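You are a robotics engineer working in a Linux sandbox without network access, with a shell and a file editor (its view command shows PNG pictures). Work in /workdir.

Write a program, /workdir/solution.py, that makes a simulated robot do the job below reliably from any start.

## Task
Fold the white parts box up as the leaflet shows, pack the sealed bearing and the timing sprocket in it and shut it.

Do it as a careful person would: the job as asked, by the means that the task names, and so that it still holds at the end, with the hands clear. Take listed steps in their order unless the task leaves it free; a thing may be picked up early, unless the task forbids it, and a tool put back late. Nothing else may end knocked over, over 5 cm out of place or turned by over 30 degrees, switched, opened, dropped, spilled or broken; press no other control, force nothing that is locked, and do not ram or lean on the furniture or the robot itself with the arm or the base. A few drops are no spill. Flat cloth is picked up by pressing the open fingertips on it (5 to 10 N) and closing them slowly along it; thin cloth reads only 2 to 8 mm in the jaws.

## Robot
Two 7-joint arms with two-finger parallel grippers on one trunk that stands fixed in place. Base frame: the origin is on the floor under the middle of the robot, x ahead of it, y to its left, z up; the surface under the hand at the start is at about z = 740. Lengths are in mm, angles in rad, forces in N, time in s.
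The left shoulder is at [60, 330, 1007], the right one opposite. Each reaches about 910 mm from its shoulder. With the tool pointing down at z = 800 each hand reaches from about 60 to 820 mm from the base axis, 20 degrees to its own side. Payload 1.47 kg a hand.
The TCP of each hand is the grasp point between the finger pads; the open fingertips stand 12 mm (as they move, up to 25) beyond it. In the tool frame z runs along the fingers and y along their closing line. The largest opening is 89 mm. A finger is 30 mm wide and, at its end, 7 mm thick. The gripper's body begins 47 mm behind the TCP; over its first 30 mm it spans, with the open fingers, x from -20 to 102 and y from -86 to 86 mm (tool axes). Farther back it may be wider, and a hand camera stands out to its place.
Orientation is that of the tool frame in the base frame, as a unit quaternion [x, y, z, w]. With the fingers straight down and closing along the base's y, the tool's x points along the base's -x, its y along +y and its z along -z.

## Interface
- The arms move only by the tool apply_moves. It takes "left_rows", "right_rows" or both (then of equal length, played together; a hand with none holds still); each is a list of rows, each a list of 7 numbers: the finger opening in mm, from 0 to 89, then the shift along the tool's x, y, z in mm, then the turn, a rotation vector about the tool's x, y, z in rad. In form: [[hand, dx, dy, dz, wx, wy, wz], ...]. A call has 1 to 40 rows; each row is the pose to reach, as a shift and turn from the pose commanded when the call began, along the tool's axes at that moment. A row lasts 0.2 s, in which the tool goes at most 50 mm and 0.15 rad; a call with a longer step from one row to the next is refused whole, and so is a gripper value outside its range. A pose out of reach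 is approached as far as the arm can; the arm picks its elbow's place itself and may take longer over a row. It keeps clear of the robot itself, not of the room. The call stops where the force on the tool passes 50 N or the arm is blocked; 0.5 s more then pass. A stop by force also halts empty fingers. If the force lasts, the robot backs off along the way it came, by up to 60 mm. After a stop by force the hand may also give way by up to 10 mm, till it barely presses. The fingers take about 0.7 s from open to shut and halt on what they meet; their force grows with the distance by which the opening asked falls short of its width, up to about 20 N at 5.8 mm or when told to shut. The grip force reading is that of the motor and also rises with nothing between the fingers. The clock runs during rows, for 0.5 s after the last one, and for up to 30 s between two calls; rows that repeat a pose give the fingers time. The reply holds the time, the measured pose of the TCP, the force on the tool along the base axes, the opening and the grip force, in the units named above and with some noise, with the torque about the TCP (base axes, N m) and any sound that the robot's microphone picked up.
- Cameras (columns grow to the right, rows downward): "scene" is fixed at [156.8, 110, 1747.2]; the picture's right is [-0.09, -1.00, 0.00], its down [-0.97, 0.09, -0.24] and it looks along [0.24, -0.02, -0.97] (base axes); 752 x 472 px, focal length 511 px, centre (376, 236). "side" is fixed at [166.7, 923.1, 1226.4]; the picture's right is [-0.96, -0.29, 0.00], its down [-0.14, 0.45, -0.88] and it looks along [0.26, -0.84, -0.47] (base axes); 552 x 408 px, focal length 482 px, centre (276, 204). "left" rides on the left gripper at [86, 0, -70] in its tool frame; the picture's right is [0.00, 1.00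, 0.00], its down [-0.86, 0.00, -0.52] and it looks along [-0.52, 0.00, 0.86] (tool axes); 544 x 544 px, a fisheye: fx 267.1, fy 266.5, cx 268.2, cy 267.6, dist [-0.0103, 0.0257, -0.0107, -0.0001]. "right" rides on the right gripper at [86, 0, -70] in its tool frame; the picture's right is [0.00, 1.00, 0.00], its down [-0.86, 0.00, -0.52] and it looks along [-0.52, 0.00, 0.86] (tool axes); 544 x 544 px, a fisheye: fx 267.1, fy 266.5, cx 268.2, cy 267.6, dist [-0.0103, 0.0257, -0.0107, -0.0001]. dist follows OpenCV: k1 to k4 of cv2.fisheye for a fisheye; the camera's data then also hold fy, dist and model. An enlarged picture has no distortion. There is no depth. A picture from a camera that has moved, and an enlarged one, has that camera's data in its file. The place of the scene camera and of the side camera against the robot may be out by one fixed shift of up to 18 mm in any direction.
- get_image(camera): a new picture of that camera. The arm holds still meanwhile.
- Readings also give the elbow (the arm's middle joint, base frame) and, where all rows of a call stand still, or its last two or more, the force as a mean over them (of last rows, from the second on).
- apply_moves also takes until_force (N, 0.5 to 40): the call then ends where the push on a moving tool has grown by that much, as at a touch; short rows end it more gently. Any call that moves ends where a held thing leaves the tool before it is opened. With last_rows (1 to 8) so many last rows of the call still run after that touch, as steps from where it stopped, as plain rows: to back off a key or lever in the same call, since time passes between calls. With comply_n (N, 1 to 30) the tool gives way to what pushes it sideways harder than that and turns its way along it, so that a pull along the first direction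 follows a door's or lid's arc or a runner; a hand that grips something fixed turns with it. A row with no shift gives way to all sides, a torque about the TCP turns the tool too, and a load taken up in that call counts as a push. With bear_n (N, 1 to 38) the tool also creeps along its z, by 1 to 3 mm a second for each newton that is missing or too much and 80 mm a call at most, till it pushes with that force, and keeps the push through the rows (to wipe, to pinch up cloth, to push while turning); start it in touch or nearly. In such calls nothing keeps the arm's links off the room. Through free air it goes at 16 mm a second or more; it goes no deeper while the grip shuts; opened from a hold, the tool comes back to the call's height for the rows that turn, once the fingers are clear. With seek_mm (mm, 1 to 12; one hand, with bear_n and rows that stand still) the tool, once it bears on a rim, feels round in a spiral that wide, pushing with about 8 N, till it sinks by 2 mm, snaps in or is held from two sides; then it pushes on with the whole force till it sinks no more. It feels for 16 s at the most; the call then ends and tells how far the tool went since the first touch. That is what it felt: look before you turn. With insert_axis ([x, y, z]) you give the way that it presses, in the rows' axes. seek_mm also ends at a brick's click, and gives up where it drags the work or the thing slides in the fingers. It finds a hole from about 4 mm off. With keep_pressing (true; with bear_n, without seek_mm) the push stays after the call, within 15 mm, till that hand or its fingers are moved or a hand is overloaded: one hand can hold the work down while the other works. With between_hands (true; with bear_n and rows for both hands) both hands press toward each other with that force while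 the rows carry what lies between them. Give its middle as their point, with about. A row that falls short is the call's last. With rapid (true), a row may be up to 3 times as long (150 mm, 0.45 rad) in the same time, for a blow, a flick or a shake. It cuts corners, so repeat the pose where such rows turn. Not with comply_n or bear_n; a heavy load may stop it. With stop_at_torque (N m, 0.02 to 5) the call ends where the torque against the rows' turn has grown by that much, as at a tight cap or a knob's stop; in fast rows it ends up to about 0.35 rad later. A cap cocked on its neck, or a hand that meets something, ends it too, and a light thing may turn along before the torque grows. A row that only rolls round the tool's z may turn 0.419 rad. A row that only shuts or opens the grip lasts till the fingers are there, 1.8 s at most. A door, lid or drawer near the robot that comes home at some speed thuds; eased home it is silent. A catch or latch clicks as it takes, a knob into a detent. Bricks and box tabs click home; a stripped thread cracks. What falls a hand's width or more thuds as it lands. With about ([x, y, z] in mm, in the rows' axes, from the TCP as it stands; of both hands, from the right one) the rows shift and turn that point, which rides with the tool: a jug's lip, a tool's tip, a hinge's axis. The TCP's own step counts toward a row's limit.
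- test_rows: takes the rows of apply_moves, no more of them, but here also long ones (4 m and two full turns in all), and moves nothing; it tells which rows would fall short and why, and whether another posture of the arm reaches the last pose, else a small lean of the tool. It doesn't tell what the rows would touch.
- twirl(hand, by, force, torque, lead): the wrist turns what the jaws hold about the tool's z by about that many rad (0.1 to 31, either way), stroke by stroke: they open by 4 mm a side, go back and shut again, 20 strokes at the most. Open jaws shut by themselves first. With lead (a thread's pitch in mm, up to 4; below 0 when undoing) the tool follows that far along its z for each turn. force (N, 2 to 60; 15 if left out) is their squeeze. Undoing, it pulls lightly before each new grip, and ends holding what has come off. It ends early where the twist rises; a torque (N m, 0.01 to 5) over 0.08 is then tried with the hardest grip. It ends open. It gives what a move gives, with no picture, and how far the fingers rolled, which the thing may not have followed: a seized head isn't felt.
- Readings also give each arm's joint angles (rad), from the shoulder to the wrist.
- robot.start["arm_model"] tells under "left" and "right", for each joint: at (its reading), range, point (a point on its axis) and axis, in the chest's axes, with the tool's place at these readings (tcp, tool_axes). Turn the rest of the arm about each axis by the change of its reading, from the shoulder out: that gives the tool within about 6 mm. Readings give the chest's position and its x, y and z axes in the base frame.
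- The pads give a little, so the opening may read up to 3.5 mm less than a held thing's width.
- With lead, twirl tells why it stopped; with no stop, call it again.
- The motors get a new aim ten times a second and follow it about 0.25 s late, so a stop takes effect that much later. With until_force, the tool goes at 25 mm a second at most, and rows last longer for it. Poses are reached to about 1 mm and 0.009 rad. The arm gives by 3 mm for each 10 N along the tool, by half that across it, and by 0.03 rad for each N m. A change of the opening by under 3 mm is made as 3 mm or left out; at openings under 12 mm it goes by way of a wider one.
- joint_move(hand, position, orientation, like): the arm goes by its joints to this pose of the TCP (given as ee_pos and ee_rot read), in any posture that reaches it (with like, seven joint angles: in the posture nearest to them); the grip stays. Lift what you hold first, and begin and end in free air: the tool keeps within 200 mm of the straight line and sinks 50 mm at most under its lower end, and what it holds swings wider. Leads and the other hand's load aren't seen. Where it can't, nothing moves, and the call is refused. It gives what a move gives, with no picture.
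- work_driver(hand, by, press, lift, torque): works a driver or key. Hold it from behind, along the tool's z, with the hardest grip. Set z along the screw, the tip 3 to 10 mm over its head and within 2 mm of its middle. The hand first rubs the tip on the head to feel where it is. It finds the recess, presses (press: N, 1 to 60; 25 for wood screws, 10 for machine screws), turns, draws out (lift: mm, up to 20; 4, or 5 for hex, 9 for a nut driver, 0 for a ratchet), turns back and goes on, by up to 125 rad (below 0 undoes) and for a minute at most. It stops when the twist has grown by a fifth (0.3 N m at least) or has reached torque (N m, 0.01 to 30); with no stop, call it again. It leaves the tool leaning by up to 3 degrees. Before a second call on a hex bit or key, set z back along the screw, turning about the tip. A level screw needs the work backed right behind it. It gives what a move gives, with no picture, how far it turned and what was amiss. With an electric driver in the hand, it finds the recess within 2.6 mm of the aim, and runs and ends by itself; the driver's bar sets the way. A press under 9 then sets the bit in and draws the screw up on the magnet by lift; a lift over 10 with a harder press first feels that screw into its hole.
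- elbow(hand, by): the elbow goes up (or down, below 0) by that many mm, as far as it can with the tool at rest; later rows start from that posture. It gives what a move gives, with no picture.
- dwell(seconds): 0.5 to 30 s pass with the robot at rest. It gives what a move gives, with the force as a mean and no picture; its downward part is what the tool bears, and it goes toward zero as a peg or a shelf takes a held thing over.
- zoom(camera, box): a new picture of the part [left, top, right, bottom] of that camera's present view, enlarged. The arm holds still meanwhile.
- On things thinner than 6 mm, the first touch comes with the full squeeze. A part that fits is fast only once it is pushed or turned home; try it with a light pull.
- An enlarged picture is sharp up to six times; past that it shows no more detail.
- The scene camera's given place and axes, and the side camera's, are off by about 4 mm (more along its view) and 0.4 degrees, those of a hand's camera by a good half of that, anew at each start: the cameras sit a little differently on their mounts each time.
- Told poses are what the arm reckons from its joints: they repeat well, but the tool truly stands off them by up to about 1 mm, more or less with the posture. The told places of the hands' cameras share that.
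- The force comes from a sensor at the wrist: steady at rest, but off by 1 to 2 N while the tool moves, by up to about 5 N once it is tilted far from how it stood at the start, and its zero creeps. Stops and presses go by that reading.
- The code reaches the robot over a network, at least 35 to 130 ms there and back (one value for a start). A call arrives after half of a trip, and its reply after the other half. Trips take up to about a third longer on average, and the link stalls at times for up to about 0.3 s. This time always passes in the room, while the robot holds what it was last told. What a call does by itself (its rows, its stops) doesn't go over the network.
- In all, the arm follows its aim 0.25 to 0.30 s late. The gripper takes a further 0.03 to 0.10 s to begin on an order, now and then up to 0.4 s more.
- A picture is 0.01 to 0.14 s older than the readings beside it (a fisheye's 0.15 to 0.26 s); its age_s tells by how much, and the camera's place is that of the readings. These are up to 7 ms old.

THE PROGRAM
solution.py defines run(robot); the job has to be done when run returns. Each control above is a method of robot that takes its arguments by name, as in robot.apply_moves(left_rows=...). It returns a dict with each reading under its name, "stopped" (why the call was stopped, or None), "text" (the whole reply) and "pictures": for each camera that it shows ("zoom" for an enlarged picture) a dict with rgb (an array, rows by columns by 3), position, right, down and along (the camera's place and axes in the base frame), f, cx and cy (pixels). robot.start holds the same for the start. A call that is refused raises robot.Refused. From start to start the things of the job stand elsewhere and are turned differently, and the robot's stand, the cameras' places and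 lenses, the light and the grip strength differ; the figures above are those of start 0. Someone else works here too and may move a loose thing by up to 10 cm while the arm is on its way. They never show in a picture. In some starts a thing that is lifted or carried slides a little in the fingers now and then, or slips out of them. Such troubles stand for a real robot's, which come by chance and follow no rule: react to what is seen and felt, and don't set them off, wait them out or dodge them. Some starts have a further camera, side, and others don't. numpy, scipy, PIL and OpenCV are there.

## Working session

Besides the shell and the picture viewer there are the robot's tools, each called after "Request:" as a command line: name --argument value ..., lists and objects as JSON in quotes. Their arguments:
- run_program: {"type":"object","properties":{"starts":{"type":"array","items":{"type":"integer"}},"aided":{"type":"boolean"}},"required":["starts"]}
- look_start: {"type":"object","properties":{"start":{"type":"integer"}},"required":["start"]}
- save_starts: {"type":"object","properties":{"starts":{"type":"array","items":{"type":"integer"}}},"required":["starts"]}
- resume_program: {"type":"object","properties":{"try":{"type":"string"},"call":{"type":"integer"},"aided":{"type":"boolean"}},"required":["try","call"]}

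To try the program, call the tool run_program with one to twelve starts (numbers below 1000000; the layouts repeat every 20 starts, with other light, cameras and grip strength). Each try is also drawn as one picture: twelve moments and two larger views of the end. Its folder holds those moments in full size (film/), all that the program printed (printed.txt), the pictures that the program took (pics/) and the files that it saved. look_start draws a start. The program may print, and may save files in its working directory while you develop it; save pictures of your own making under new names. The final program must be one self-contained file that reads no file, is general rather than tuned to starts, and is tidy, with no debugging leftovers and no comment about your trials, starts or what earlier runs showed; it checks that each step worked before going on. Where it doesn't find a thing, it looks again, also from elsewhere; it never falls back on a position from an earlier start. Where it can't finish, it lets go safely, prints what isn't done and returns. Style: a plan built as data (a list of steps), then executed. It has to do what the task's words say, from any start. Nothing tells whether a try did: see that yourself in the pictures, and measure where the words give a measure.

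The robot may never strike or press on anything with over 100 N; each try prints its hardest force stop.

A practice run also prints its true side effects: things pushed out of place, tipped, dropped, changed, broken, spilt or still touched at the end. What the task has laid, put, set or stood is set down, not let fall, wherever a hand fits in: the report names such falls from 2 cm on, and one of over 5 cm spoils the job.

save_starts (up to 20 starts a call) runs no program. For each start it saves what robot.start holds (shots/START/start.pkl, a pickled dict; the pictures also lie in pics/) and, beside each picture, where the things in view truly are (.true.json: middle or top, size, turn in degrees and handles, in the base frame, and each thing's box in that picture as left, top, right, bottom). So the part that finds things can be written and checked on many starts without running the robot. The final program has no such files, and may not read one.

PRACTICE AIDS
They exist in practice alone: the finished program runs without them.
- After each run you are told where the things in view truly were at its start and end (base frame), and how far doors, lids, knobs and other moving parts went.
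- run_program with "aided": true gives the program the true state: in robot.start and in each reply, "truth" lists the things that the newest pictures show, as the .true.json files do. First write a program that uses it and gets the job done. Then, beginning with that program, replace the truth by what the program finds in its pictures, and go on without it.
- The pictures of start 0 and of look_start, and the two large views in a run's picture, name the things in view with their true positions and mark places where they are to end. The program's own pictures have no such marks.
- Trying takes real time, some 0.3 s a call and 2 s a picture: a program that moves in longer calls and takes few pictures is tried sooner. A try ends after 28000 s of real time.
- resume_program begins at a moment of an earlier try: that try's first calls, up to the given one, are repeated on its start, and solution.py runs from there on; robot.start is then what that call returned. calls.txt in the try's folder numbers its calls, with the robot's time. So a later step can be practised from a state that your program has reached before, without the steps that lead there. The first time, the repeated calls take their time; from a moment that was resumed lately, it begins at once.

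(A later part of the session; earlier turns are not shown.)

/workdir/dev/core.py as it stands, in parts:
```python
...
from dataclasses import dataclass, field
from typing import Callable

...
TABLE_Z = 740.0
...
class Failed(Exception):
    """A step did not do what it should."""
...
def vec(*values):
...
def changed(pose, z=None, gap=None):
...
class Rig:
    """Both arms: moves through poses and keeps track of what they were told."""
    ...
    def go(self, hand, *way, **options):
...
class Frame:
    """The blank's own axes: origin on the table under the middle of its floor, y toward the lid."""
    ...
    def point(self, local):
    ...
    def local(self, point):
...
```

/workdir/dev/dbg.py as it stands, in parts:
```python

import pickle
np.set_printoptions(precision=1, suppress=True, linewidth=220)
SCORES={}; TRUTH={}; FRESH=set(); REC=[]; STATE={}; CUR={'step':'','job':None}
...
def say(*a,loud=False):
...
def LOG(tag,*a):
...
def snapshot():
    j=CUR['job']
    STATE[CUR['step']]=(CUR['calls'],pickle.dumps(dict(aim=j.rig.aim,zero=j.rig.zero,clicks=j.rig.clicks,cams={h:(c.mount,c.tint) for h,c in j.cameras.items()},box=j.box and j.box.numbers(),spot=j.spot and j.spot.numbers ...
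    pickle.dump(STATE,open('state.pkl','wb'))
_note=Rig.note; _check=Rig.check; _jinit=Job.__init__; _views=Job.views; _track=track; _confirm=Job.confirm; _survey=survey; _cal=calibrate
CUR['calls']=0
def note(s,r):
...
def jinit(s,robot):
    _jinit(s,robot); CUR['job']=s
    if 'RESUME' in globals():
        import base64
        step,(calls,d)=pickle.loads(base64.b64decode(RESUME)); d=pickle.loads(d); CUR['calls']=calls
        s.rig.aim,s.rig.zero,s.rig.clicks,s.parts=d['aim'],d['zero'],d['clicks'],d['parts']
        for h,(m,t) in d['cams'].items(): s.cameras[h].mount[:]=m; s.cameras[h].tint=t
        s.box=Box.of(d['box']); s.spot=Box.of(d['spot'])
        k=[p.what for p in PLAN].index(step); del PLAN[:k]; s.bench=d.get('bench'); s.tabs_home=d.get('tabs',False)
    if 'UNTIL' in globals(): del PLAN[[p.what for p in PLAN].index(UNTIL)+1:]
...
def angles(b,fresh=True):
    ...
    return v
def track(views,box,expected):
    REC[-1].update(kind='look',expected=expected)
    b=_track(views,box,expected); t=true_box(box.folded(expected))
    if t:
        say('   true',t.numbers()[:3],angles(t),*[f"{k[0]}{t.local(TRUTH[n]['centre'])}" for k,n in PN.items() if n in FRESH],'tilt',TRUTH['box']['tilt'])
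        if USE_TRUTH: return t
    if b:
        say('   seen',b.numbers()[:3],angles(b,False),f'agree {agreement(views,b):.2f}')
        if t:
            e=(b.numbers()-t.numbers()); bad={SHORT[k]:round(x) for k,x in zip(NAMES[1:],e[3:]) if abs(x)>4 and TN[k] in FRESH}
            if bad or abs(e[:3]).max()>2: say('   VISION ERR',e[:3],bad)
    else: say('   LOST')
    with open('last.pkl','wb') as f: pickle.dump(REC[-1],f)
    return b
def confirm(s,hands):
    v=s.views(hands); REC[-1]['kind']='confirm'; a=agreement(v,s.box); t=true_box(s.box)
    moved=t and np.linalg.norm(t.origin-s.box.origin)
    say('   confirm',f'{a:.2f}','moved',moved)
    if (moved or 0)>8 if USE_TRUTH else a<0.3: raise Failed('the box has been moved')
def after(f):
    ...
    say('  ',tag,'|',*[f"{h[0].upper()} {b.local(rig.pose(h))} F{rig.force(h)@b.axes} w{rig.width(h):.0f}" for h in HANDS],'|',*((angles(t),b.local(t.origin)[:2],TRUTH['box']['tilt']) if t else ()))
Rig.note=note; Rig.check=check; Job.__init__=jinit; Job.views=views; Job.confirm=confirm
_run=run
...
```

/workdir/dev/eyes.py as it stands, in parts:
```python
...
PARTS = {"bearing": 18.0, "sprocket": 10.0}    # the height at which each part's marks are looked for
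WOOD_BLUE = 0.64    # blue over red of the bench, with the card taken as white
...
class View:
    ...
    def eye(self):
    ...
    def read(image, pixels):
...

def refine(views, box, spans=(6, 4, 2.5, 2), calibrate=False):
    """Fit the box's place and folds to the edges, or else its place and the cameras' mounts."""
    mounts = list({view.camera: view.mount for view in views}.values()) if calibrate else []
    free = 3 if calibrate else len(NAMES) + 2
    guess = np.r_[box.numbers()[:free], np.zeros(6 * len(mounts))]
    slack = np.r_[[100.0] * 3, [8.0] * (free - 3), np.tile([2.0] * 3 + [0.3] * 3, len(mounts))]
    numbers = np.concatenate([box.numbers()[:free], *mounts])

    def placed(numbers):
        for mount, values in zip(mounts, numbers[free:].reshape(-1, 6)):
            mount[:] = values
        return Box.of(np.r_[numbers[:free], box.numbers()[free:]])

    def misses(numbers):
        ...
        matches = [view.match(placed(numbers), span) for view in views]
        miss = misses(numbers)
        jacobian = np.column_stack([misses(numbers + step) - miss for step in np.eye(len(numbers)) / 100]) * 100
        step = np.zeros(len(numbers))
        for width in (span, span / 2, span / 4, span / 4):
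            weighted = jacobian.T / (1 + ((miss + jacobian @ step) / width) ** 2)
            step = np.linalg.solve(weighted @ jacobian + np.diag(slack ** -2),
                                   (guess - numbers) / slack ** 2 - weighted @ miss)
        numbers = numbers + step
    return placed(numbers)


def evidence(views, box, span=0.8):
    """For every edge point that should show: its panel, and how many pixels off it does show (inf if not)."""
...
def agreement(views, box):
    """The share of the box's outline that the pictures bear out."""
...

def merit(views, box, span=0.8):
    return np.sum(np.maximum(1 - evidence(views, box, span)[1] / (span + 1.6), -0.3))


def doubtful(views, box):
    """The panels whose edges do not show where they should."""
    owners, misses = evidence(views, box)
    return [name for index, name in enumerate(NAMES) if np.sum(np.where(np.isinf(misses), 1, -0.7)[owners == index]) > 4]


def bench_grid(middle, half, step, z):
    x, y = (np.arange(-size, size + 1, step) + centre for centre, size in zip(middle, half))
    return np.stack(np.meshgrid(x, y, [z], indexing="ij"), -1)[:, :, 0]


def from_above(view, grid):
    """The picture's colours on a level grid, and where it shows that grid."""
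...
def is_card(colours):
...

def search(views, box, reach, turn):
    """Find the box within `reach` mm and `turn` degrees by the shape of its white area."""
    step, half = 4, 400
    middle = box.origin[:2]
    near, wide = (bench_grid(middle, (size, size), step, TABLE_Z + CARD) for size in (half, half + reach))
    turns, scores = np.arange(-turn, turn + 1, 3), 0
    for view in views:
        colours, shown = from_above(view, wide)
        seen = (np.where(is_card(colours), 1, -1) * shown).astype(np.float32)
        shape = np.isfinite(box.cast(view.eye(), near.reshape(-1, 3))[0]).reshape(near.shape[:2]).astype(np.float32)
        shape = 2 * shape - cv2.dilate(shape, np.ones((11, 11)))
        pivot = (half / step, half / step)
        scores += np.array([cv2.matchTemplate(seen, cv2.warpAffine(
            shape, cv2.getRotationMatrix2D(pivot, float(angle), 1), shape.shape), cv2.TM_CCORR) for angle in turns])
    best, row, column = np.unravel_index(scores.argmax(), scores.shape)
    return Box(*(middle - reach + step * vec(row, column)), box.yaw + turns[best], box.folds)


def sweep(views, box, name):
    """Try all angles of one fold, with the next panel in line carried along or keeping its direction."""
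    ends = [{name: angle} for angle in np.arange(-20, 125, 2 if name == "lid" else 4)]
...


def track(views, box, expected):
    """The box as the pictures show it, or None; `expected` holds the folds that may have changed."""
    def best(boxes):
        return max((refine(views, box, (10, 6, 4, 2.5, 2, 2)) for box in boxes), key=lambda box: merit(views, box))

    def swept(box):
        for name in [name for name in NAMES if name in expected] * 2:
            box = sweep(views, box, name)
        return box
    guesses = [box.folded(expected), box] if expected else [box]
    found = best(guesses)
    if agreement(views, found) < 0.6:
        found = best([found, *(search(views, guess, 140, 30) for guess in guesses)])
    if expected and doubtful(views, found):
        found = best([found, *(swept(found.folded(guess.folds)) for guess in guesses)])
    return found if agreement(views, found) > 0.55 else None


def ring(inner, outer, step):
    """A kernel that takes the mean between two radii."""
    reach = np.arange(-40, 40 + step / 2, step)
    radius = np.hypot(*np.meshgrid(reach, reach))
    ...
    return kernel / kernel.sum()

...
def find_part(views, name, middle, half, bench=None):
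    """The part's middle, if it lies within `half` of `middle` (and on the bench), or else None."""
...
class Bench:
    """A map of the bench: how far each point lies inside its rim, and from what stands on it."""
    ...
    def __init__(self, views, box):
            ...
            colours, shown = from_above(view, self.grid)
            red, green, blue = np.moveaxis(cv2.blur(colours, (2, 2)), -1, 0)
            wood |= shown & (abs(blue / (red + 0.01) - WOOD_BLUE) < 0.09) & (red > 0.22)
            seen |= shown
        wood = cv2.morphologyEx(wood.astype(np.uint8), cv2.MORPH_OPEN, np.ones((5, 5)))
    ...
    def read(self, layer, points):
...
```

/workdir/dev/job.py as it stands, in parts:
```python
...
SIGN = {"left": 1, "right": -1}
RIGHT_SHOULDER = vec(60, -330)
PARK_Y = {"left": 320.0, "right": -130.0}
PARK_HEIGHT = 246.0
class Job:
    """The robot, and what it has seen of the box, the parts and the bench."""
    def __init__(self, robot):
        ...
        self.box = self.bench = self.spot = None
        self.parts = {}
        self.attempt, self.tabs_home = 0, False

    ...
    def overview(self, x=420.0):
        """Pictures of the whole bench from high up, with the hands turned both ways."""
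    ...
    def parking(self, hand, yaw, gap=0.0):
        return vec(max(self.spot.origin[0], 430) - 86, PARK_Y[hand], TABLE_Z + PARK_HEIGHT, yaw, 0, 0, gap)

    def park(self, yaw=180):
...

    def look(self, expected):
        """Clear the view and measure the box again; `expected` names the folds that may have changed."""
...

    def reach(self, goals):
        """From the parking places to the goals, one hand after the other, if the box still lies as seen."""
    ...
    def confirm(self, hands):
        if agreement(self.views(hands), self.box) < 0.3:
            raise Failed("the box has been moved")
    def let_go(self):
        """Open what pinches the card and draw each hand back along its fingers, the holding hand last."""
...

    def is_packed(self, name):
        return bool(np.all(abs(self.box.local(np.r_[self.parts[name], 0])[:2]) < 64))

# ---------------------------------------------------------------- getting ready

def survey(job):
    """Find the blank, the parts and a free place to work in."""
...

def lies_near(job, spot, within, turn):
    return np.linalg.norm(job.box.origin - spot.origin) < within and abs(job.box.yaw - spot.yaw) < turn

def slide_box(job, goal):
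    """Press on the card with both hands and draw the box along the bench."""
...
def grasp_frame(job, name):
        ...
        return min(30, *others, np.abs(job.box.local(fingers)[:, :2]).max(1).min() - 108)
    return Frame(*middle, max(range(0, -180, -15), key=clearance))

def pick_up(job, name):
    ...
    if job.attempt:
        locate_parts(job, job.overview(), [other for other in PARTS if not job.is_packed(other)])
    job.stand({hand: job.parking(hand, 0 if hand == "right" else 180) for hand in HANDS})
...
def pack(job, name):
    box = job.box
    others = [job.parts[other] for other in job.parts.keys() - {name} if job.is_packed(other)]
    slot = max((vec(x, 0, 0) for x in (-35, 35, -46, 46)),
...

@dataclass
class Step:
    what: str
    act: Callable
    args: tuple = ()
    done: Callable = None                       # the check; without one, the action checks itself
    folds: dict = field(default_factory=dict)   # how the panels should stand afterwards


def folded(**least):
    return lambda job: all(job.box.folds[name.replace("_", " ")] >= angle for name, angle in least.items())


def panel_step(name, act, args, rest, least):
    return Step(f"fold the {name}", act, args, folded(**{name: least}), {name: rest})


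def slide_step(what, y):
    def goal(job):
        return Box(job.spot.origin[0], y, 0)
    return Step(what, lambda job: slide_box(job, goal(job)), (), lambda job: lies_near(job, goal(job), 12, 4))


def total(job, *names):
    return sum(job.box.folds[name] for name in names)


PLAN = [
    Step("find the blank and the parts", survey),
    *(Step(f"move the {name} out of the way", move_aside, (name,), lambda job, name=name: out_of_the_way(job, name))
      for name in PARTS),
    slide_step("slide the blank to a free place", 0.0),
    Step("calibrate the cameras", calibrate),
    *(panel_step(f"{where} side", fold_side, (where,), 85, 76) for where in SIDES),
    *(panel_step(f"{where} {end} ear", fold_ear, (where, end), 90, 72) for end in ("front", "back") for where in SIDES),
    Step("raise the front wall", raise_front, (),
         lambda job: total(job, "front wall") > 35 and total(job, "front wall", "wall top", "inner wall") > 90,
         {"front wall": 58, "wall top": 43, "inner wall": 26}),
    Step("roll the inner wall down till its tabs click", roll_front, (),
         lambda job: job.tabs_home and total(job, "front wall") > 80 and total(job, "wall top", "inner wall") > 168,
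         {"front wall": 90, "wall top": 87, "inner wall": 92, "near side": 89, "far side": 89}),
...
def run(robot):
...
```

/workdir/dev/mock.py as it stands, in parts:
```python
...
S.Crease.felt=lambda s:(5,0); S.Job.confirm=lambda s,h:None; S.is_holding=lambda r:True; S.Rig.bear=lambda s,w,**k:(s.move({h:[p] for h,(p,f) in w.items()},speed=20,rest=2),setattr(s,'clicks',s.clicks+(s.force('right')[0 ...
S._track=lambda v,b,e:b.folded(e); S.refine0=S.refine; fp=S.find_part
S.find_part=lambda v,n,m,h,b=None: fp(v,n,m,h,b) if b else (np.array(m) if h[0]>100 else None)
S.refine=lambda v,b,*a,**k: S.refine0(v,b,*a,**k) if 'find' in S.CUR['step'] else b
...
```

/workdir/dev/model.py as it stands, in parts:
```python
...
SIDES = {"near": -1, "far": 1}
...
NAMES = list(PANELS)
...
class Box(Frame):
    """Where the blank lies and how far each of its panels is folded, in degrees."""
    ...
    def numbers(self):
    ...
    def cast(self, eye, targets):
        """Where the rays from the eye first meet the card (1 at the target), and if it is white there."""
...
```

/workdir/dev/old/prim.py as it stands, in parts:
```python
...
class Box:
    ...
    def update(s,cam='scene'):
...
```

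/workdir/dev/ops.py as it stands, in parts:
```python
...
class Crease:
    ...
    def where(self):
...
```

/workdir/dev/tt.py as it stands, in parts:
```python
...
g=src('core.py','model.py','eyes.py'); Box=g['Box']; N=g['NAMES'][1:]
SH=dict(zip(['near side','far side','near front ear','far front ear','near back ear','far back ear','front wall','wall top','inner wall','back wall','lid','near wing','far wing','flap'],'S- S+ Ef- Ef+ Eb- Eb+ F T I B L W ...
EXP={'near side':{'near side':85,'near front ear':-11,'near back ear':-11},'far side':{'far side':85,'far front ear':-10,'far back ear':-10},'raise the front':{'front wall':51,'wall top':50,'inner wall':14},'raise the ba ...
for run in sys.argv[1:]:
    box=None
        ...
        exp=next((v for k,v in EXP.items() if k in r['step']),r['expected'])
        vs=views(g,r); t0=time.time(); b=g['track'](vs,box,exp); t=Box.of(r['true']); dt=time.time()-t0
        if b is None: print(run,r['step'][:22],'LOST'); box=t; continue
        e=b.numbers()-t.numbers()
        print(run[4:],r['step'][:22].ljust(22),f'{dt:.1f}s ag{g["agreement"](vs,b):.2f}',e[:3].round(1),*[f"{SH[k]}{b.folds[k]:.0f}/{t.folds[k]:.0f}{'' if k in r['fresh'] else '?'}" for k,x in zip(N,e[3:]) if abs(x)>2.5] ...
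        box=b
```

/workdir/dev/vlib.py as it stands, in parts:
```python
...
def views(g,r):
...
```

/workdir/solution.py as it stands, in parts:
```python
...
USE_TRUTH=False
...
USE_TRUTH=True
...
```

```bash
cd /workdir/dev; python3 - <<'E'
s=open('eyes.py').read()
s=s.replace('''def refine(views, box, spans=(6, 4, 2.5, 2), calibrate=False):
    """Fit the box's place and folds to the edges, or else its place and the cameras' mounts."""''','''def refine(views, box, spans, loose=(), calibrate=False):
    """Fit the box's place and folds (mainly the loose ones), or else its place and the cameras' mounts."""''')
s=s.replace('''    slack = np.r_[[100.0] * 3, [8.0] * (free - 3), np.tile([2.0] * 3 + [0.3] * 3, len(mounts))]''','''    slack = np.r_[[100.0] * 3, [6.0 if name in loose else 0.6 for name in NAMES[1:free - 2]],
                  np.tile([2.0] * 3 + [0.3] * 3, len(mounts))]''')
a=s.index('def track'); b=s.index('def ring')
s=s[:a]+'''def track(views, box, expected):
    """The box as the pictures show it, or None; `expected` holds the folds that may have changed."""
    def best(*boxes):
        return max((refine(views, box, (10, 6, 4, 2.5, 2, 2), loose) for box in boxes), key=lambda box: merit(views, box))

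    def swept(box):
        for name in [name for name in NAMES[1:] if name in loose] * 2:
            box = sweep(views, box, name)
        return box
    loose = set(expected)
    guesses = [box.folded(expected), box] if expected else [box]
    found = best(*guesses)
    if agreement(views, found) < 0.7:
        found = best(found, *(search(views, guess, 140, 30) for guess in guesses))
    if doubts := doubtful(views, found):
        loose = loose | doubts if agreement(views, found) > 0.7 else loose
        found = best(found, *(swept(found.folded(guess.folds)) for guess in guesses))
    return found if agreement(views, found) > 0.7 else None


'''+s[b:]
s=s.replace('''    return [name for index, name in enumerate(NAMES) if np.sum(np.where(np.isinf(misses), 1, -0.7)[owners == index]) > 4]''','''    return {name for index, name in enumerate(NAMES) if np.sum(np.where(np.isinf(misses), 1, -0.7)[owners == index]) > 4}''')
open('eyes.py','w').write(s)
s=open('tt.py').read()
s=s.replace("for run in sys.argv[1:]:","mode=sys.argv[1]; rng=np.random.default_rng(1)\nfor run in sys.argv[2:]:")
s=s.replace("        vs=views(g,r);","""        box0=box
        if mode=='wrong':
            if not exp: continue
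            exp={k:v+rng.choice([-1,1])*rng.uniform(15,40) for k,v in exp.items()}
        if mode=='moved':
            a=rng.uniform(0,7); box=Box(*(box.origin[:2]+rng.uniform(10,100)*np.array([np.cos(a),np.sin(a)])),box.yaw+rng.uniform(-20,20),box.folds)
        vs=views(g,r);""")
s=s.replace("print(run,r['step'][:22],'LOST'); box=t; continue","print(run,r['step'][:22],'LOST'); box=t.folded({k:v for k,v in {**box0.folds,**r['expected']}.items() if k not in r['fresh']}); continue")
s=s.replace("        print(run[4:]","        if mode=='ok' or dt>6 or abs(e[:3]).max()>3 or any(abs(x)>4 and k in r['fresh'] for k,x in zip(N,e[3:])) or 'back wall' in exp: print(run[4:]")
open('tt.py','w').write(s)
E
export OMP_NUM_THREADS=1; (python3 tt.py wrong 053_start3 053_start5 > /tmp/t1.txt &  python3 tt.py moved 053_start4 053_start5 > /tmp/t2.txt; wait); cat /tmp/t1.txt; echo; cat /tmp/t2.txt
```

```text
start3 fold the far side      13.1s ag0.97 [ 1.7 -1.   0.2] Eb+-10/0? 
start3 raise the front wall   19.3s ag0.89 [ 1.3 -1.4 -0. ] Eb+86/90? T41/51 I28/15 
start3 roll the inner wall do 27.7s ag0.83 [ 2.2 -1.2  0. ] Eb+86/90? F83/89 T1/88 I14/91 ['Ef-', 'I']
start3 fold the near wing     12.1s ag0.80 [ 1.5 -1.3  0.3] Ef-85/90 Eb+86/90? F83/89 T1/88 I14/91 W-113/98 ['Ef-', 'I']
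start3 fold the far wing      13.1s ag0.79 [ 1.3 -0.8  0.2] Ef-84/90 Eb+87/90? F82/89 T1/88 I14/91 W-113/98 ['Ef-', 'I']
start3 fold the flap          12.9s ag0.77 [ 1.5 -0.5  0.4] Ef-84/90 Eb+87/90? F82/89 T1/88 I14/91 W-113/98 ['Ef-', 'I']
start3 raise the back wall an 25.5s ag0.81 [ 0.2 -0.4  0.6] Ef-84/90 Eb+93/90? F82/89 T1/88 I14/91 B45/0? L43/39 W-112/98 
start3 shut the lid           33.8s ag0.93 [0.9 0.6 0.4] S-92/90 Ef-84/90 Eb-84/90 Eb+83/90? F82/89 T1/88 I14/91 B88/45? W-112/98 P76/86 
start5 fold the near side     12.7s ag0.94 [-0.  -0.5 -0. ] S-103/86 Ef--5/-12 Eb--1/-12 
start5 fold the far side      12.7s ag0.94 [-0.1 -0.6  0. ] S-104/86 Ef--5/-12 Eb--1/-12 Eb+-9/0? 
start5 fold the near front ea 5.1s ag0.90 [ 0.2 -0.4 -0.1] S-104/86 Eb--1/-12 Eb+-9/0? ['Ef-']
start5 fold the far front ear 9.1s ag0.90 [-0.2 -0.4  0. ] S-104/86 Eb--1/-12 Eb+-9/0? ['Ef-']
start5 fold the near back ear 8.9s ag0.86 [-0.1 -0.6 -0.2] S-104/87 Eb-96/90 Eb+-9/0? ['Eb-', 'Ef-']
start5 fold the far back ear  12.5s ag0.86 [ 0.2 -0.1  0.1] S-104/87 Eb-82/90 Eb+88/0? ['Eb-', 'Ef-']
start5 raise the front wall   31.2s ag0.90 [ 0.2 -0.5 -0. ] Eb+87/90? T39/51 I30/14 ['Ef-']
start5 roll the inner wall do 1.7s ag0.97 [ 0.8 -0.6 -0.1] Eb+87/90? T103/88 I61/91 
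start5 fold the near wing     0.5s ag0.96 [ 0.3 -0.6  0. ] Eb+87/90? T103/88 I61/91 
start5 fold the far wing      0.5s ag0.96 [ 0.3 -0.6  0. ] Eb+87/90? T103/88 I61/91 
start5 fold the flap          0.5s ag0.95 [ 0.3 -0.3 -0. ] Eb+87/90? T103/88 I61/91 
start5 raise the back wall an 0.5s ag0.97 [ 0.2 -0.9 -0.1] T103/88 I61/91 B43/0? L42/39 
start5 shut the lid           34.0s ag0.82 [ 0.2 -0.3  0. ] Eb-73/90 Eb+74/90? T103/88 I61/91 B109/45? L128/93 P109/86 ['Eb-', 'Eb+']

start4 slide the blank to a f 5.3s ag0.99 [ 0.3 -0.2 -0.3] F-5/-0 T8/0 
start4 fold the near side     1.8s ag0.98 [ 0.5 -0.5 -0.1] F-4/0 T8/0 
start4 fold the far side      1.9s ag0.93 [ 0.6 -0.5 -0. ] S+-52/85 Ef+6/-9 Eb+4/0? F-4/0 T8/0 
start4 fold the near front ea 0.6s ag0.92 [ 0.3 -0.4  0. ] S+-52/85 Ef+6/-9 Eb+4/0? F-4/0 T8/0 
start4 fold the far front ear 5.2s ag0.90 [ 0.5 -0.2  0.1] S+-53/86 Ef+-23/89 Eb+4/0? F-4/0 T8/0 ['Ef+']
start4 fold the near back ear 1.9s ag0.90 [0.5 0.2 0. ] S+-53/86 Ef+-23/89 Eb+4/0? F-4/-0 T8/0 
start4 fold the near back ear 1.7s ag0.87 [ 0.7  0.4 -0.1] S+-53/85 Ef+-23/89 Eb+4/0? F-4/0 T8/0 
start4 fold the far back ear  14.3s ag0.97 [0.6 0.6 0.1] Eb+90/0? F-4/-0 T8/0 
start4 raise the back wall an 1.6s ag0.95 [0.5 1.1 0.1] B46/-0? 
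start4 shut the lid           0.5s ag1.00 [0.7 1.2 0.3] B86/45? 
start5 fold the far side      1.8s ag0.92 [ 0.1 -0.8  0. ] S+-54/85 Ef+5/-9 Eb+3/0? 
start5 fold the near front ea 1.7s ag0.92 [ 0.2 -0.5 -0.1] S+-54/85 Ef+5/-9 Eb+3/0? 
start5 fold the far front ear 6.4s ag0.90 [-0.1 -0.6  0. ] S+-54/86 Ef+-22/89 Eb+3/0? ['Ef+']
start5 fold the near back ear 8.7s ag0.91 [-0.3 -0.6 -0.2] S+-54/85 Ef+-28/89 Eb+3/0? ['Ef+']
start5 fold the far back ear  9.7s ag0.87 [-0.2 -0.2  0. ] S+-54/86 Ef+-33/89 ['Eb+', 'Ef+']
start5 raise the front wall   33.1s ag0.85 [-0.  -0.4 -0. ] S+-55/86 Ef+-8/89 Eb+-1/90? T41/51 I28/14 ['Eb+', 'Ef+', 'Ef-']
start5 roll the inner wall do 36.2s ag0.93 [ 0.9 -0.4 -0. ] Ef+64/90 Eb+87/90? F82/89 T72/88 I-10/91 ['Ef-']
start5 fold the near wing     10.1s ag0.86 [ 0.4 -0.6  0.3] Ef-85/90 Ef+64/90 Eb+87/90? F82/89 T72/88 I-10/91 W-110/98 
start5 fold the far wing      1.8s ag0.84 [ 0.4 -0.4  0.2] Ef-85/90 Ef+64/90 Eb+87/90? F82/89 T72/88 I-10/91 W-110/98 
start5 fold the flap          0.5s ag0.79 [ 4.4 -0.4  1. ] Ef-85/90 Ef+64/90 Eb+87/90? F82/89 T72/88 I-10/91 W-111/98 
start5 raise the back wall an 26.9s ag0.95 [ 0.1 -0.9 -0.2] Ef-85/90 Ef+64/90 F83/89 T72/88 I-9/91 B43/0? L42/39 
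start5 pack the bearing       1.0s ag0.97 [ 0.2 -0.9 -0. ] Ef-85/90 Ef+64/90 F83/89 T72/88 I-9/91 L42/39 
start5 pack the sprocket      0.3s ag0.96 [ 0.4 -1.1  0. ] Ef-86/90 Ef+64/90 F83/89 T72/88 I-9/91 L42/39 
start5 shut the lid           34.3s ag0.94 [0.3 1.7 0.1] Ef-86/90 Ef+64/90 Eb-84/90 Eb+84/90? F82/89 T72/88 I-10/91 B89/45? P71/86 
```

```bash
cd /workdir/dev; python3 - <<'E'
s=open('eyes.py').read()
a=s.index('def merit'); b=s.index('def bench_grid')
s=s[:a]+s[b:]
a=s.index('def sweep'); b=s.index('def ring')
s=s[:a]+'''def judge(views, place):
    """A measure of how well a box at about this place explains the pictures, by its edges and its area."""
    grid = bench_grid(place.point((0, 80, 0))[:2], (200, 340), 6, TABLE_Z)
    cells = []
    for view in views:
        colours, shown = from_above(view, grid)
        worth = (1.0 * is_card(colours) - is_wood(colours)) * shown
        cells.append((view.eye(), grid[worth != 0], worth[worth != 0]))

    def merit(box):
        edges = np.sum(np.maximum(1 - evidence(views, box, 2.4)[1] / 4, -0.5))
        return edges + sum(worth @ np.isfinite(box.cast(eye, points)[0]) for eye, points, worth in cells)
    return merit


def track(views, box, before, after):
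    """The box as the pictures show it, or None. Some folds may be anywhere from `before` to `after`."""
    def fitted(boxes, loose):
        return [refine(views, box, (10, 6, 4, 2.5, 2, 2), loose) for box in boxes]
    ends = [box.folded(after), box] if after else [box]
    places = fitted(ends, ())
    if max(agreement(views, place) for place in places) < 0.7:
        places += fitted([search(views, end, 140, 30) for end in ends], ())
    place = max(places, key=lambda place: np.isfinite(evidence(views, place)[1]).sum())
    if after:
        merit = judge(views, place)
        way = [place.folded({name: before[name] + share * (after[name] - before[name]) for name in after})
               for share in np.linspace(0, 1.2, 19)]
        guesses = [place.folded(end.folds) for end in ends] + sorted(way, key=merit)[-2:]
        place = max(fitted(guesses, after), key=merit)
    return place if agreement(views, place) > 0.7 else None


'''+s[b:]
s=s.replace('''def search(views''','''def is_wood(colours):
    return (abs(colours[..., 2] / (colours[..., 0] + 0.01) - WOOD_BLUE) < 0.09) & (colours[..., 0] > 0.22)


def search(views''')
s=s.replace('''            red, green, blue = np.moveaxis(cv2.blur(colours, (2, 2)), -1, 0)
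            wood |= shown & (abs(blue / (red + 0.01) - WOOD_BLUE) < 0.09) & (red > 0.22)
''','''            wood |= shown & is_wood(cv2.blur(colours, (2, 2)))
''')
s=s.replace('''        numbers = numbers + step
''','''        numbers = numbers + step
        numbers[3:free] = np.maximum(numbers[3:free], [-35.0 * ("ear" in name) for name in NAMES[1:free - 2]])
''')
open('eyes.py','w').write(s)
s=open('tt.py').read()
s=s.replace("g['track'](vs,box,exp)","g['track'](vs,box,box.folds,exp)").replace(""",[SH.get(k,k) for k in g['doubtful'](vs,b)] or ''""","")
s=s.replace("exp={k:v+rng.choice([-1,1])*rng.uniform(15,40) for k,v in exp.items()}","f=rng.uniform(1.2,2); exp={k:box.folds[k]+(v-box.folds[k])*f+rng.uniform(-8,8)*(len(exp)>1) for k,v in exp.items()}")
s=s.replace("        box=b\n","        box=b if mode=='ok' else b.folded({k:t.folds[k] for k in r['fresh']})\n")
open('tt.py','w').write(s)
E
export OMP_NUM_THREADS=1; (python3 tt.py wrong 053_start3 053_start5 053_start14 > /tmp/t1.txt &  python3 tt.py moved 053_start4 053_start5 053_start2 > /tmp/t2.txt; wait); cat /tmp/t1.txt; echo; cat /tmp/t2.txt
```

```text
start3 raise the front wall   2.3s ag0.91 [ 1.5 -1.3  0. ] T43/51 I27/15
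start3 roll the inner wall do 2.2s ag0.95 [ 2.1 -1.2 -0. ] Eb+87/90? I101/91
start3 fold the near wing     2.3s ag0.88 [ 1.6 -1.6  0.3] Eb+87/90? W-113/98
start3 fold the far wing      2.4s ag0.82 [ 1.6 -1.1  0.1] Eb+87/90? W+153/98
start3 raise the back wall an 3.2s ag0.98 [ 2.  -1.7  0.4] B43/0? L42/39
start3 shut the lid           3.3s ag1.00 [ 1.6 -0.9  0.2] B86/45?
start5 raise the front wall   2.6s ag0.90 [ 0.3 -0.5  0. ] Eb+87/90? T42/51 I27/14
start5 roll the inner wall do 2.5s ag0.96 [ 0.5 -0.5 -0.2] Eb+87/90? T82/88
start5 fold the near wing     2.6s ag0.88 [ 0.1 -0.6  0.2] Eb+87/90? W-111/98
start5 fold the far wing      2.7s ag0.96 [ 0.1 -0.6 -0.1] Eb+87/90? W+181/98
start5 raise the back wall an 3.7s ag0.97 [ 0.4 -0.8 -0.1] Eb+87/90? B43/0? L42/39
start5 shut the lid           2.6s ag1.00 [ 0.2 -0.3 -0. ] S-92/89 S+92/89 Eb+87/90? B86/45? P90/86
start14 raise the front wall   2.7s ag0.91 [ 0.9 -1.5  0.1] T41/51 I28/16
start14 roll the inner wall do 2.6s ag0.96 [ 0.7 -1.4  0.2] I84/93

start4 raise the front wall   2.2s ag0.91 [0.9 0.2 0. ] T41/51 I24/13
start4 fold the near wing     3.3s ag0.86 [0.6 0.7 0.2] W-114/98
start4 raise the back wall an 3.4s ag0.96 [0.4 1.2 0.1] B46/-0?
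start4 shut the lid           2.5s ag1.00 [1.  1.3 0.2] S-94/89 B86/45?
start5 raise the front wall   3.6s ag0.90 [ 0.2 -0.5 -0. ] Eb+87/90? T42/51 I26/14
start5 roll the inner wall do 3.8s ag0.96 [ 0.5 -0.4 -0.2] Eb+87/90? I97/91
start5 fold the near wing     3.7s ag0.88 [ 0.1 -0.6  0.2] Eb+87/90? W-110/98
start5 raise the back wall an 3.4s ag0.97 [ 0.3 -0.8 -0.1] Eb+87/90? B43/0? L42/39
start5 pack the sprocket      0.3s ag0.76 [4.2 1.4 2.3]
start5 shut the lid           2.5s ag1.00 [ 0.3 -0.2  0. ] B86/45?
start2 raise the front wall   2.5s ag0.86 [-0.9  0.3 -0.2] T43/50 I24/14
start2 roll the inner wall do 3.7s ag0.95 [-1.3  0.2 -0.2] F84/89 T83/90 I82/89
```

```bash
cd /workdir/dev; python3 - <<'E'
s=open('eyes.py').read()
s=s.replace('''    if after:
        merit = judge(views, place)
        way = [place.folded({name: before[name] + share * (after[name] - before[name]) for name in after})
               for share in np.linspace(0, 1.2, 19)]
        guesses = [place.folded(end.folds) for end in ends] + sorted(way, key=merit)[-2:]
        place = max(fitted(guesses, after), key=merit)
    return place if agreement(views, place) > 0.7 else None
''','''    merit = judge(views, place)
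    way = [place.folded({name: before[name] + share * (after[name] - before[name]) for name in after})
           for share in np.linspace(0, 1, 16 * bool(after))]
    found = max(fitted([place.folded(end.folds) for end in ends] + sorted(way, key=merit)[-2:], after), key=merit)
    return found if agreement(views, found) > 0.7 else None
''')
open('eyes.py','w').write(s)

s=open('job.py').read()
s=s.replace('''        self.parts = {}
''','''        self.parts, self.packed = {}, set()
''')
s=s.replace('''        return vec(max(self.spot.origin[0], 430) - 86, PARK_Y[hand], TABLE_Z + PARK_HEIGHT, yaw, 0, 0, gap)
''','''        """A place from which the hand's camera looks down on its end of the box."""
        x, y = max(self.spot.origin[0], 430) - 86, PARK_Y[hand] + np.clip(self.box.origin[1], -100, 0)
        return vec(x, y, TABLE_Z + PARK_HEIGHT, SIGN[hand] * max(SIGN[hand] * yaw, 12), 0, 0, gap)
''')
a=s.index('    def look('); b=s.index('    def reach(')
s=s[:a]+'''    def look(self, before, after):
        """Clear the view and measure the box and the parts again."""
        self.park()
        views = self.views()
        box = track(views, self.box, before, after)
        if box is None:
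            views += self.overview()
            box = track(views, self.box, before, after)
            self.park()
        if box is None:
            raise Failed("the box cannot be made out")
        self.box = box
        for name, known in self.parts.items():
            if (seen := find_part(views, name, box.origin[:2], (66, 66), self.bench)) is not None:
                self.parts[name] = seen
                self.packed.add(name)
            elif (seen := find_part(views, name, known, (130, 130), self.bench)) is not None:
                self.parts[name] = seen
                self.packed.discard(name)

'''+s[b:]
s=s.replace('''        if agreement(self.views(hands), self.box) < 0.3:''','''        if agreement(self.views(hands), self.box) < (0.3 if self.attempt else 0.52):''')
a=s.index('    def is_packed'); b=s.index('\n\n# ---------------------------------------------------------------- getting ready')
s=s[:a].rstrip('\n')+'\n'+s[b:]
s=s.replace("[other for other in PARTS if not job.is_packed(other)]","PARTS.keys() - job.packed")
s=s.replace("others = [job.parts[other] for other in job.parts.keys() - {name} if job.is_packed(other)]","others = [job.parts[other] for other in job.packed]")
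s=s.replace('''    return Frame(*middle, max(range(0, -180, -15), key=clearance))''','''    bearing = np.degrees(np.arctan2(*(middle - RIGHT_SHOULDER)[::-1]))
    return Frame(*middle, max(min(0, bearing - 20) - np.arange(0, 180, 15), key=clearance))''')
a=s.index('@dataclass\nclass Step')
s=s[:a]+'''@dataclass
class Step:
    what: str
    act: Callable
    args: tuple = ()
    done: Callable = None                       # the check; without one, the action checks itself
    folds: dict = field(default_factory=dict)   # how the panels should stand afterwards
    needs: tuple = ()                           # earlier steps that must still hold


def total(job, *names):
    return sum(job.box.folds[name] for name in names)


def panel_step(name, act, args, rest, least, needs, also=()):
    return Step(f"fold the {name}", act, args, lambda job: total(job, name) >= least, {name: rest, **dict(also)}, needs)


def slide_step(what, y, needs=()):
    def goal(job):
        return Box(job.spot.origin[0], y, 0)
    return Step(what, lambda job: slide_box(job, goal(job)), done=lambda job: lies_near(job, goal(job)), needs=needs)


CLEAR = tuple(Step(f"move the {name} out of the way", move_aside, (name,), partial(out_of_the_way, name=name))
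              for name in PARTS)
AT_SPOT = (*CLEAR, slide_step("slide the blank to a free place", 0.0, CLEAR))
LID_AT_HAND = (slide_step("slide the lid within easy reach", -100.0),)
PACKED = tuple(Step(f"pack the {name}", pack, (name,), lambda job, name=name: name in job.packed) for name in PARTS)

PLAN = [
    Step("find the blank and the parts", survey),
    *AT_SPOT,
    Step("calibrate the cameras", calibrate),
    *(panel_step(f"{where} side", fold_side, (where,), 85, 76, AT_SPOT,
                 {f"{where} front ear": -11, f"{where} back ear": -11}) for where in SIDES),
    *(panel_step(f"{where} {end} ear", fold_ear, (where, end), 90, 72, AT_SPOT)
      for end in ("front", "back") for where in SIDES),
    Step("raise the front wall", raise_front, (),
         lambda job: total(job, "front wall") > 35 and total(job, "front wall", "wall top", "inner wall") > 90,
         {"front wall": 51, "wall top": 48, "inner wall": 18}, AT_SPOT),
    Step("roll the inner wall down till its tabs click", roll_front, (),
         lambda job: job.tabs_home and total(job, "front wall") > 78 and total(job, "wall top", "inner wall") > 150,
         {"front wall": 89.5, "wall top": 88, "inner wall": 91, "near side": 89, "far side": 89}, AT_SPOT),
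    *LID_AT_HAND,
    *(panel_step(f"{where} wing", fold_wing, (where,), 98, 89, LID_AT_HAND) for where in SIDES),
    panel_step("flap", fold_flap, (), 58, 45, LID_AT_HAND),
    Step("raise the back wall and the lid", raise_back, (),
         lambda job: total(job, "back wall") > 30 and total(job, "back wall", "lid") > 65, {"back wall": 45, "lid": 40}),
    *PACKED,
    Step("shut the lid", shut_lid, (), lambda job: total(job, "back wall") > 81 and total(job, "back wall", "lid") > 176,
         {"back wall": 88, "lid": 93, "flap": 86}, PACKED),
]
ATTEMPTS = 4


def tried(job, action, *args):
    """Whether the action ran to its end; if it did not, the hands let go."""
    try:
        action(*args)
    except (Failed, job.rig.robot.Refused) as trouble:
        LOG('TROUBLE', trouble)
        job.trouble = trouble
        job.let_go()
        return False
    return True


def carry_out(job, step):
    """Act, look, and act again till the step's check holds."""
    before = job.box.folds if job.box else {}
    for attempt in range(ATTEMPTS + 1):
        if step.done and step.done(job):
            return
        if attempt == ATTEMPTS:
            raise Failed(job.trouble)
        for need in step.needs:
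            carry_out(job, need)
        job.attempt, job.trouble = attempt, "its check does not hold"
        if tried(job, step.act, job, *step.args) and not step.done:
            return
        if job.spot and not any(tried(job, job.look, before, step.folds) for _ in range(2)):
            raise Failed(job.trouble)


def run(robot):
    job = Job(robot)
    for index, step in enumerate(PLAN):
        try:
            LOG('STEP', step.what)
            carry_out(job, step)
        except Failed as trouble:
            print(f"Could not {step.what}: {trouble}.")
            print("Not done:", "; ".join(left.what for left in PLAN[index:]))
            return
    print("The box is folded, packed and shut.")
'''
s=s.replace('''def lies_near(job, spot, within, turn):
    return np.linalg.norm(job.box.origin - spot.origin) < within and abs(job.box.yaw - spot.yaw) < turn''','''def lies_near(job, spot):
    return np.linalg.norm(job.box.origin - spot.origin) < 18 and abs(job.box.yaw - spot.yaw) < 6''')
s=s.replace("self.attempt, self.tabs_home = 0, False","self.attempt, self.trouble, self.tabs_home = 0, None, False")
open('job.py','w').write(s)
s=open('core.py').read()
s=s.replace("from typing import","from functools import partial\nfrom typing import")
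open('core.py','w').write(s)
s=open('dbg.py').read()
s=s.replace("def track(views,box,expected):\n    REC[-1].update(kind='look',expected=expected)\n    b=_track(views,box,expected);","def track(views,box,before,expected):\n    REC[-1].update(kind='look',expected=expected,before=before)\n    b=_track(views,box,before,expected);")
s=s.replace("        say('   true',t.numbers()[:3],angles(t)","        say('   true',t.numbers()[:3],angles(t)")
s=s.replace("if (moved or 0)>8 if USE_TRUTH else a<0.3:","if (moved or 0)>8 if USE_TRUTH else a<(0.3 if s.attempt else 0.52):")
s=s.replace("tabs=j.tabs_home)","tabs=j.tabs_home,packed=j.packed,bench=j.bench and (j.bench.inside.clip(-100,100).astype(np.int8),j.bench.room.clip(0,120).astype(np.int8)))")
s=s.replace("s.bench=d.get('bench');","s.bench=Bench.__new__(Bench); s.bench.grid=bench_grid((500,0),(440,720),4,TABLE_Z); s.bench.inside,s.bench.room=(x.astype(float) for x in d['bench']); s.packed=d['packed'];")
s=s.replace("pickle.loads(base64.b64decode(RESUME))","pickle.loads(zlib.decompress(base64.b64decode(RESUME)))").replace("import base64","import base64,zlib")
s=s.replace("STATE[CUR['step']]=(CUR['calls'],pickle.dumps(dict(","STATE[CUR['step']]=(CUR['calls'],zlib.compress(pickle.dumps(dict(").replace("astype(np.int8)))))\n    pickle.dump(STATE","astype(np.int8))))))\n    pickle.dump(STATE")
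s=s.replace("d=pickle.loads(d);","d=pickle.loads(zlib.decompress(d));").replace("pickle.loads(zlib.decompress(base64.b64decode(RESUME)))","pickle.loads(base64.b64decode(RESUME))").replace("import pickle\n","import pickle,zlib\n").replace("import base64,zlib","import base64")
s=s.replace("    if b:\n        say('   seen',b.numbers()[:3],angles(b,False),f'agree {agreement(views,b):.2f}')","    if b:\n        say('   seen',b.numbers()[:3],angles(b,False),f'agree {agreement(views,b):.2f}')")
s=s.replace("_cal=calibrate\n","_cal=calibrate; _look=Job.look\n").replace("Rig.note=note;","def look(s,*a):\n    _look(s,*a); say('   parts',*[f\"{k[0]}{s.box.local(np.r_[p,0])[:2]}\" for k,p in s.parts.items()],sorted(s.packed))\nJob.look=look; Rig.note=note;")
open('dbg.py','w').write(s)
s=open('mock.py').read()
s=s.replace("S._track=lambda v,b,e:b.folded(e)","S._track=lambda v,b,p,e:b.folded(e)")
s=s.replace("S.find_part=lambda v,n,m,h,b=None: fp(v,n,m,h,b) if b else (np.array(m) if h[0]>100 else None)","S.find_part=lambda v,n,m,h,b=None: fp(v,n,m,h,b) if h[0]>200 else (np.array(m) if h[0]>100 else S.CUR['job'].parts[n] if abs(S.CUR['job'].parts[n]-m).max()<66 else None)")
open('mock.py','w').write(s)
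E
grep -n "STATE\[" dbg.py; ./mk; python3 mock.py 8 | tail; cd ../runs; cat 05[23]_*/log.txt | awk '/^==/{s=$2" "$3" "$4" "$5" "$6} /confirm/{sub(/ t=.*/,"",s); if(!(s in m)||$2<m[s])m[s]=$2} END{for(k in m)print m[k],k}' | sort
```

```text
21:    STATE[CUR['step']]=(CUR['calls'],zlib.compress(pickle.dumps(dict(aim=j.rig.aim,zero=j.rig.zero,clicks=j.rig.clicks,cams={h:(c.mount,c.tint) for h,c in j.cameras.items()},box=j.box and j.box.numbers(),spot=j.spot and j.spot.numbers(),parts=j.parts,tabs=j.tabs_home,packed=j.packed,bench=j.bench and (j.bench.inside.clip(-100,100).astype(np.int8),j.bench.room.clip(0,120).astype(np.int8))))))
The box is folded, packed and shut.
799.5000000000017 446 47
0.38 shut the lid
0.57 fold the far front ear
0.71 fold the near front ear
0.71 slide the blank to a
0.74 fold the far back ear
0.75 fold the far side
0.75 fold the near wing
0.76 roll the inner wall down
0.77 fold the near back ear
0.79 fold the near side
0.85 fold the flap
0.85 raise the back wall and
0.86 fold the far wing
0.86 raise the front wall
```

```bash
cd /workdir/dev; ./mk "PEEKS=['shut']"
```

```text
(no output)
```

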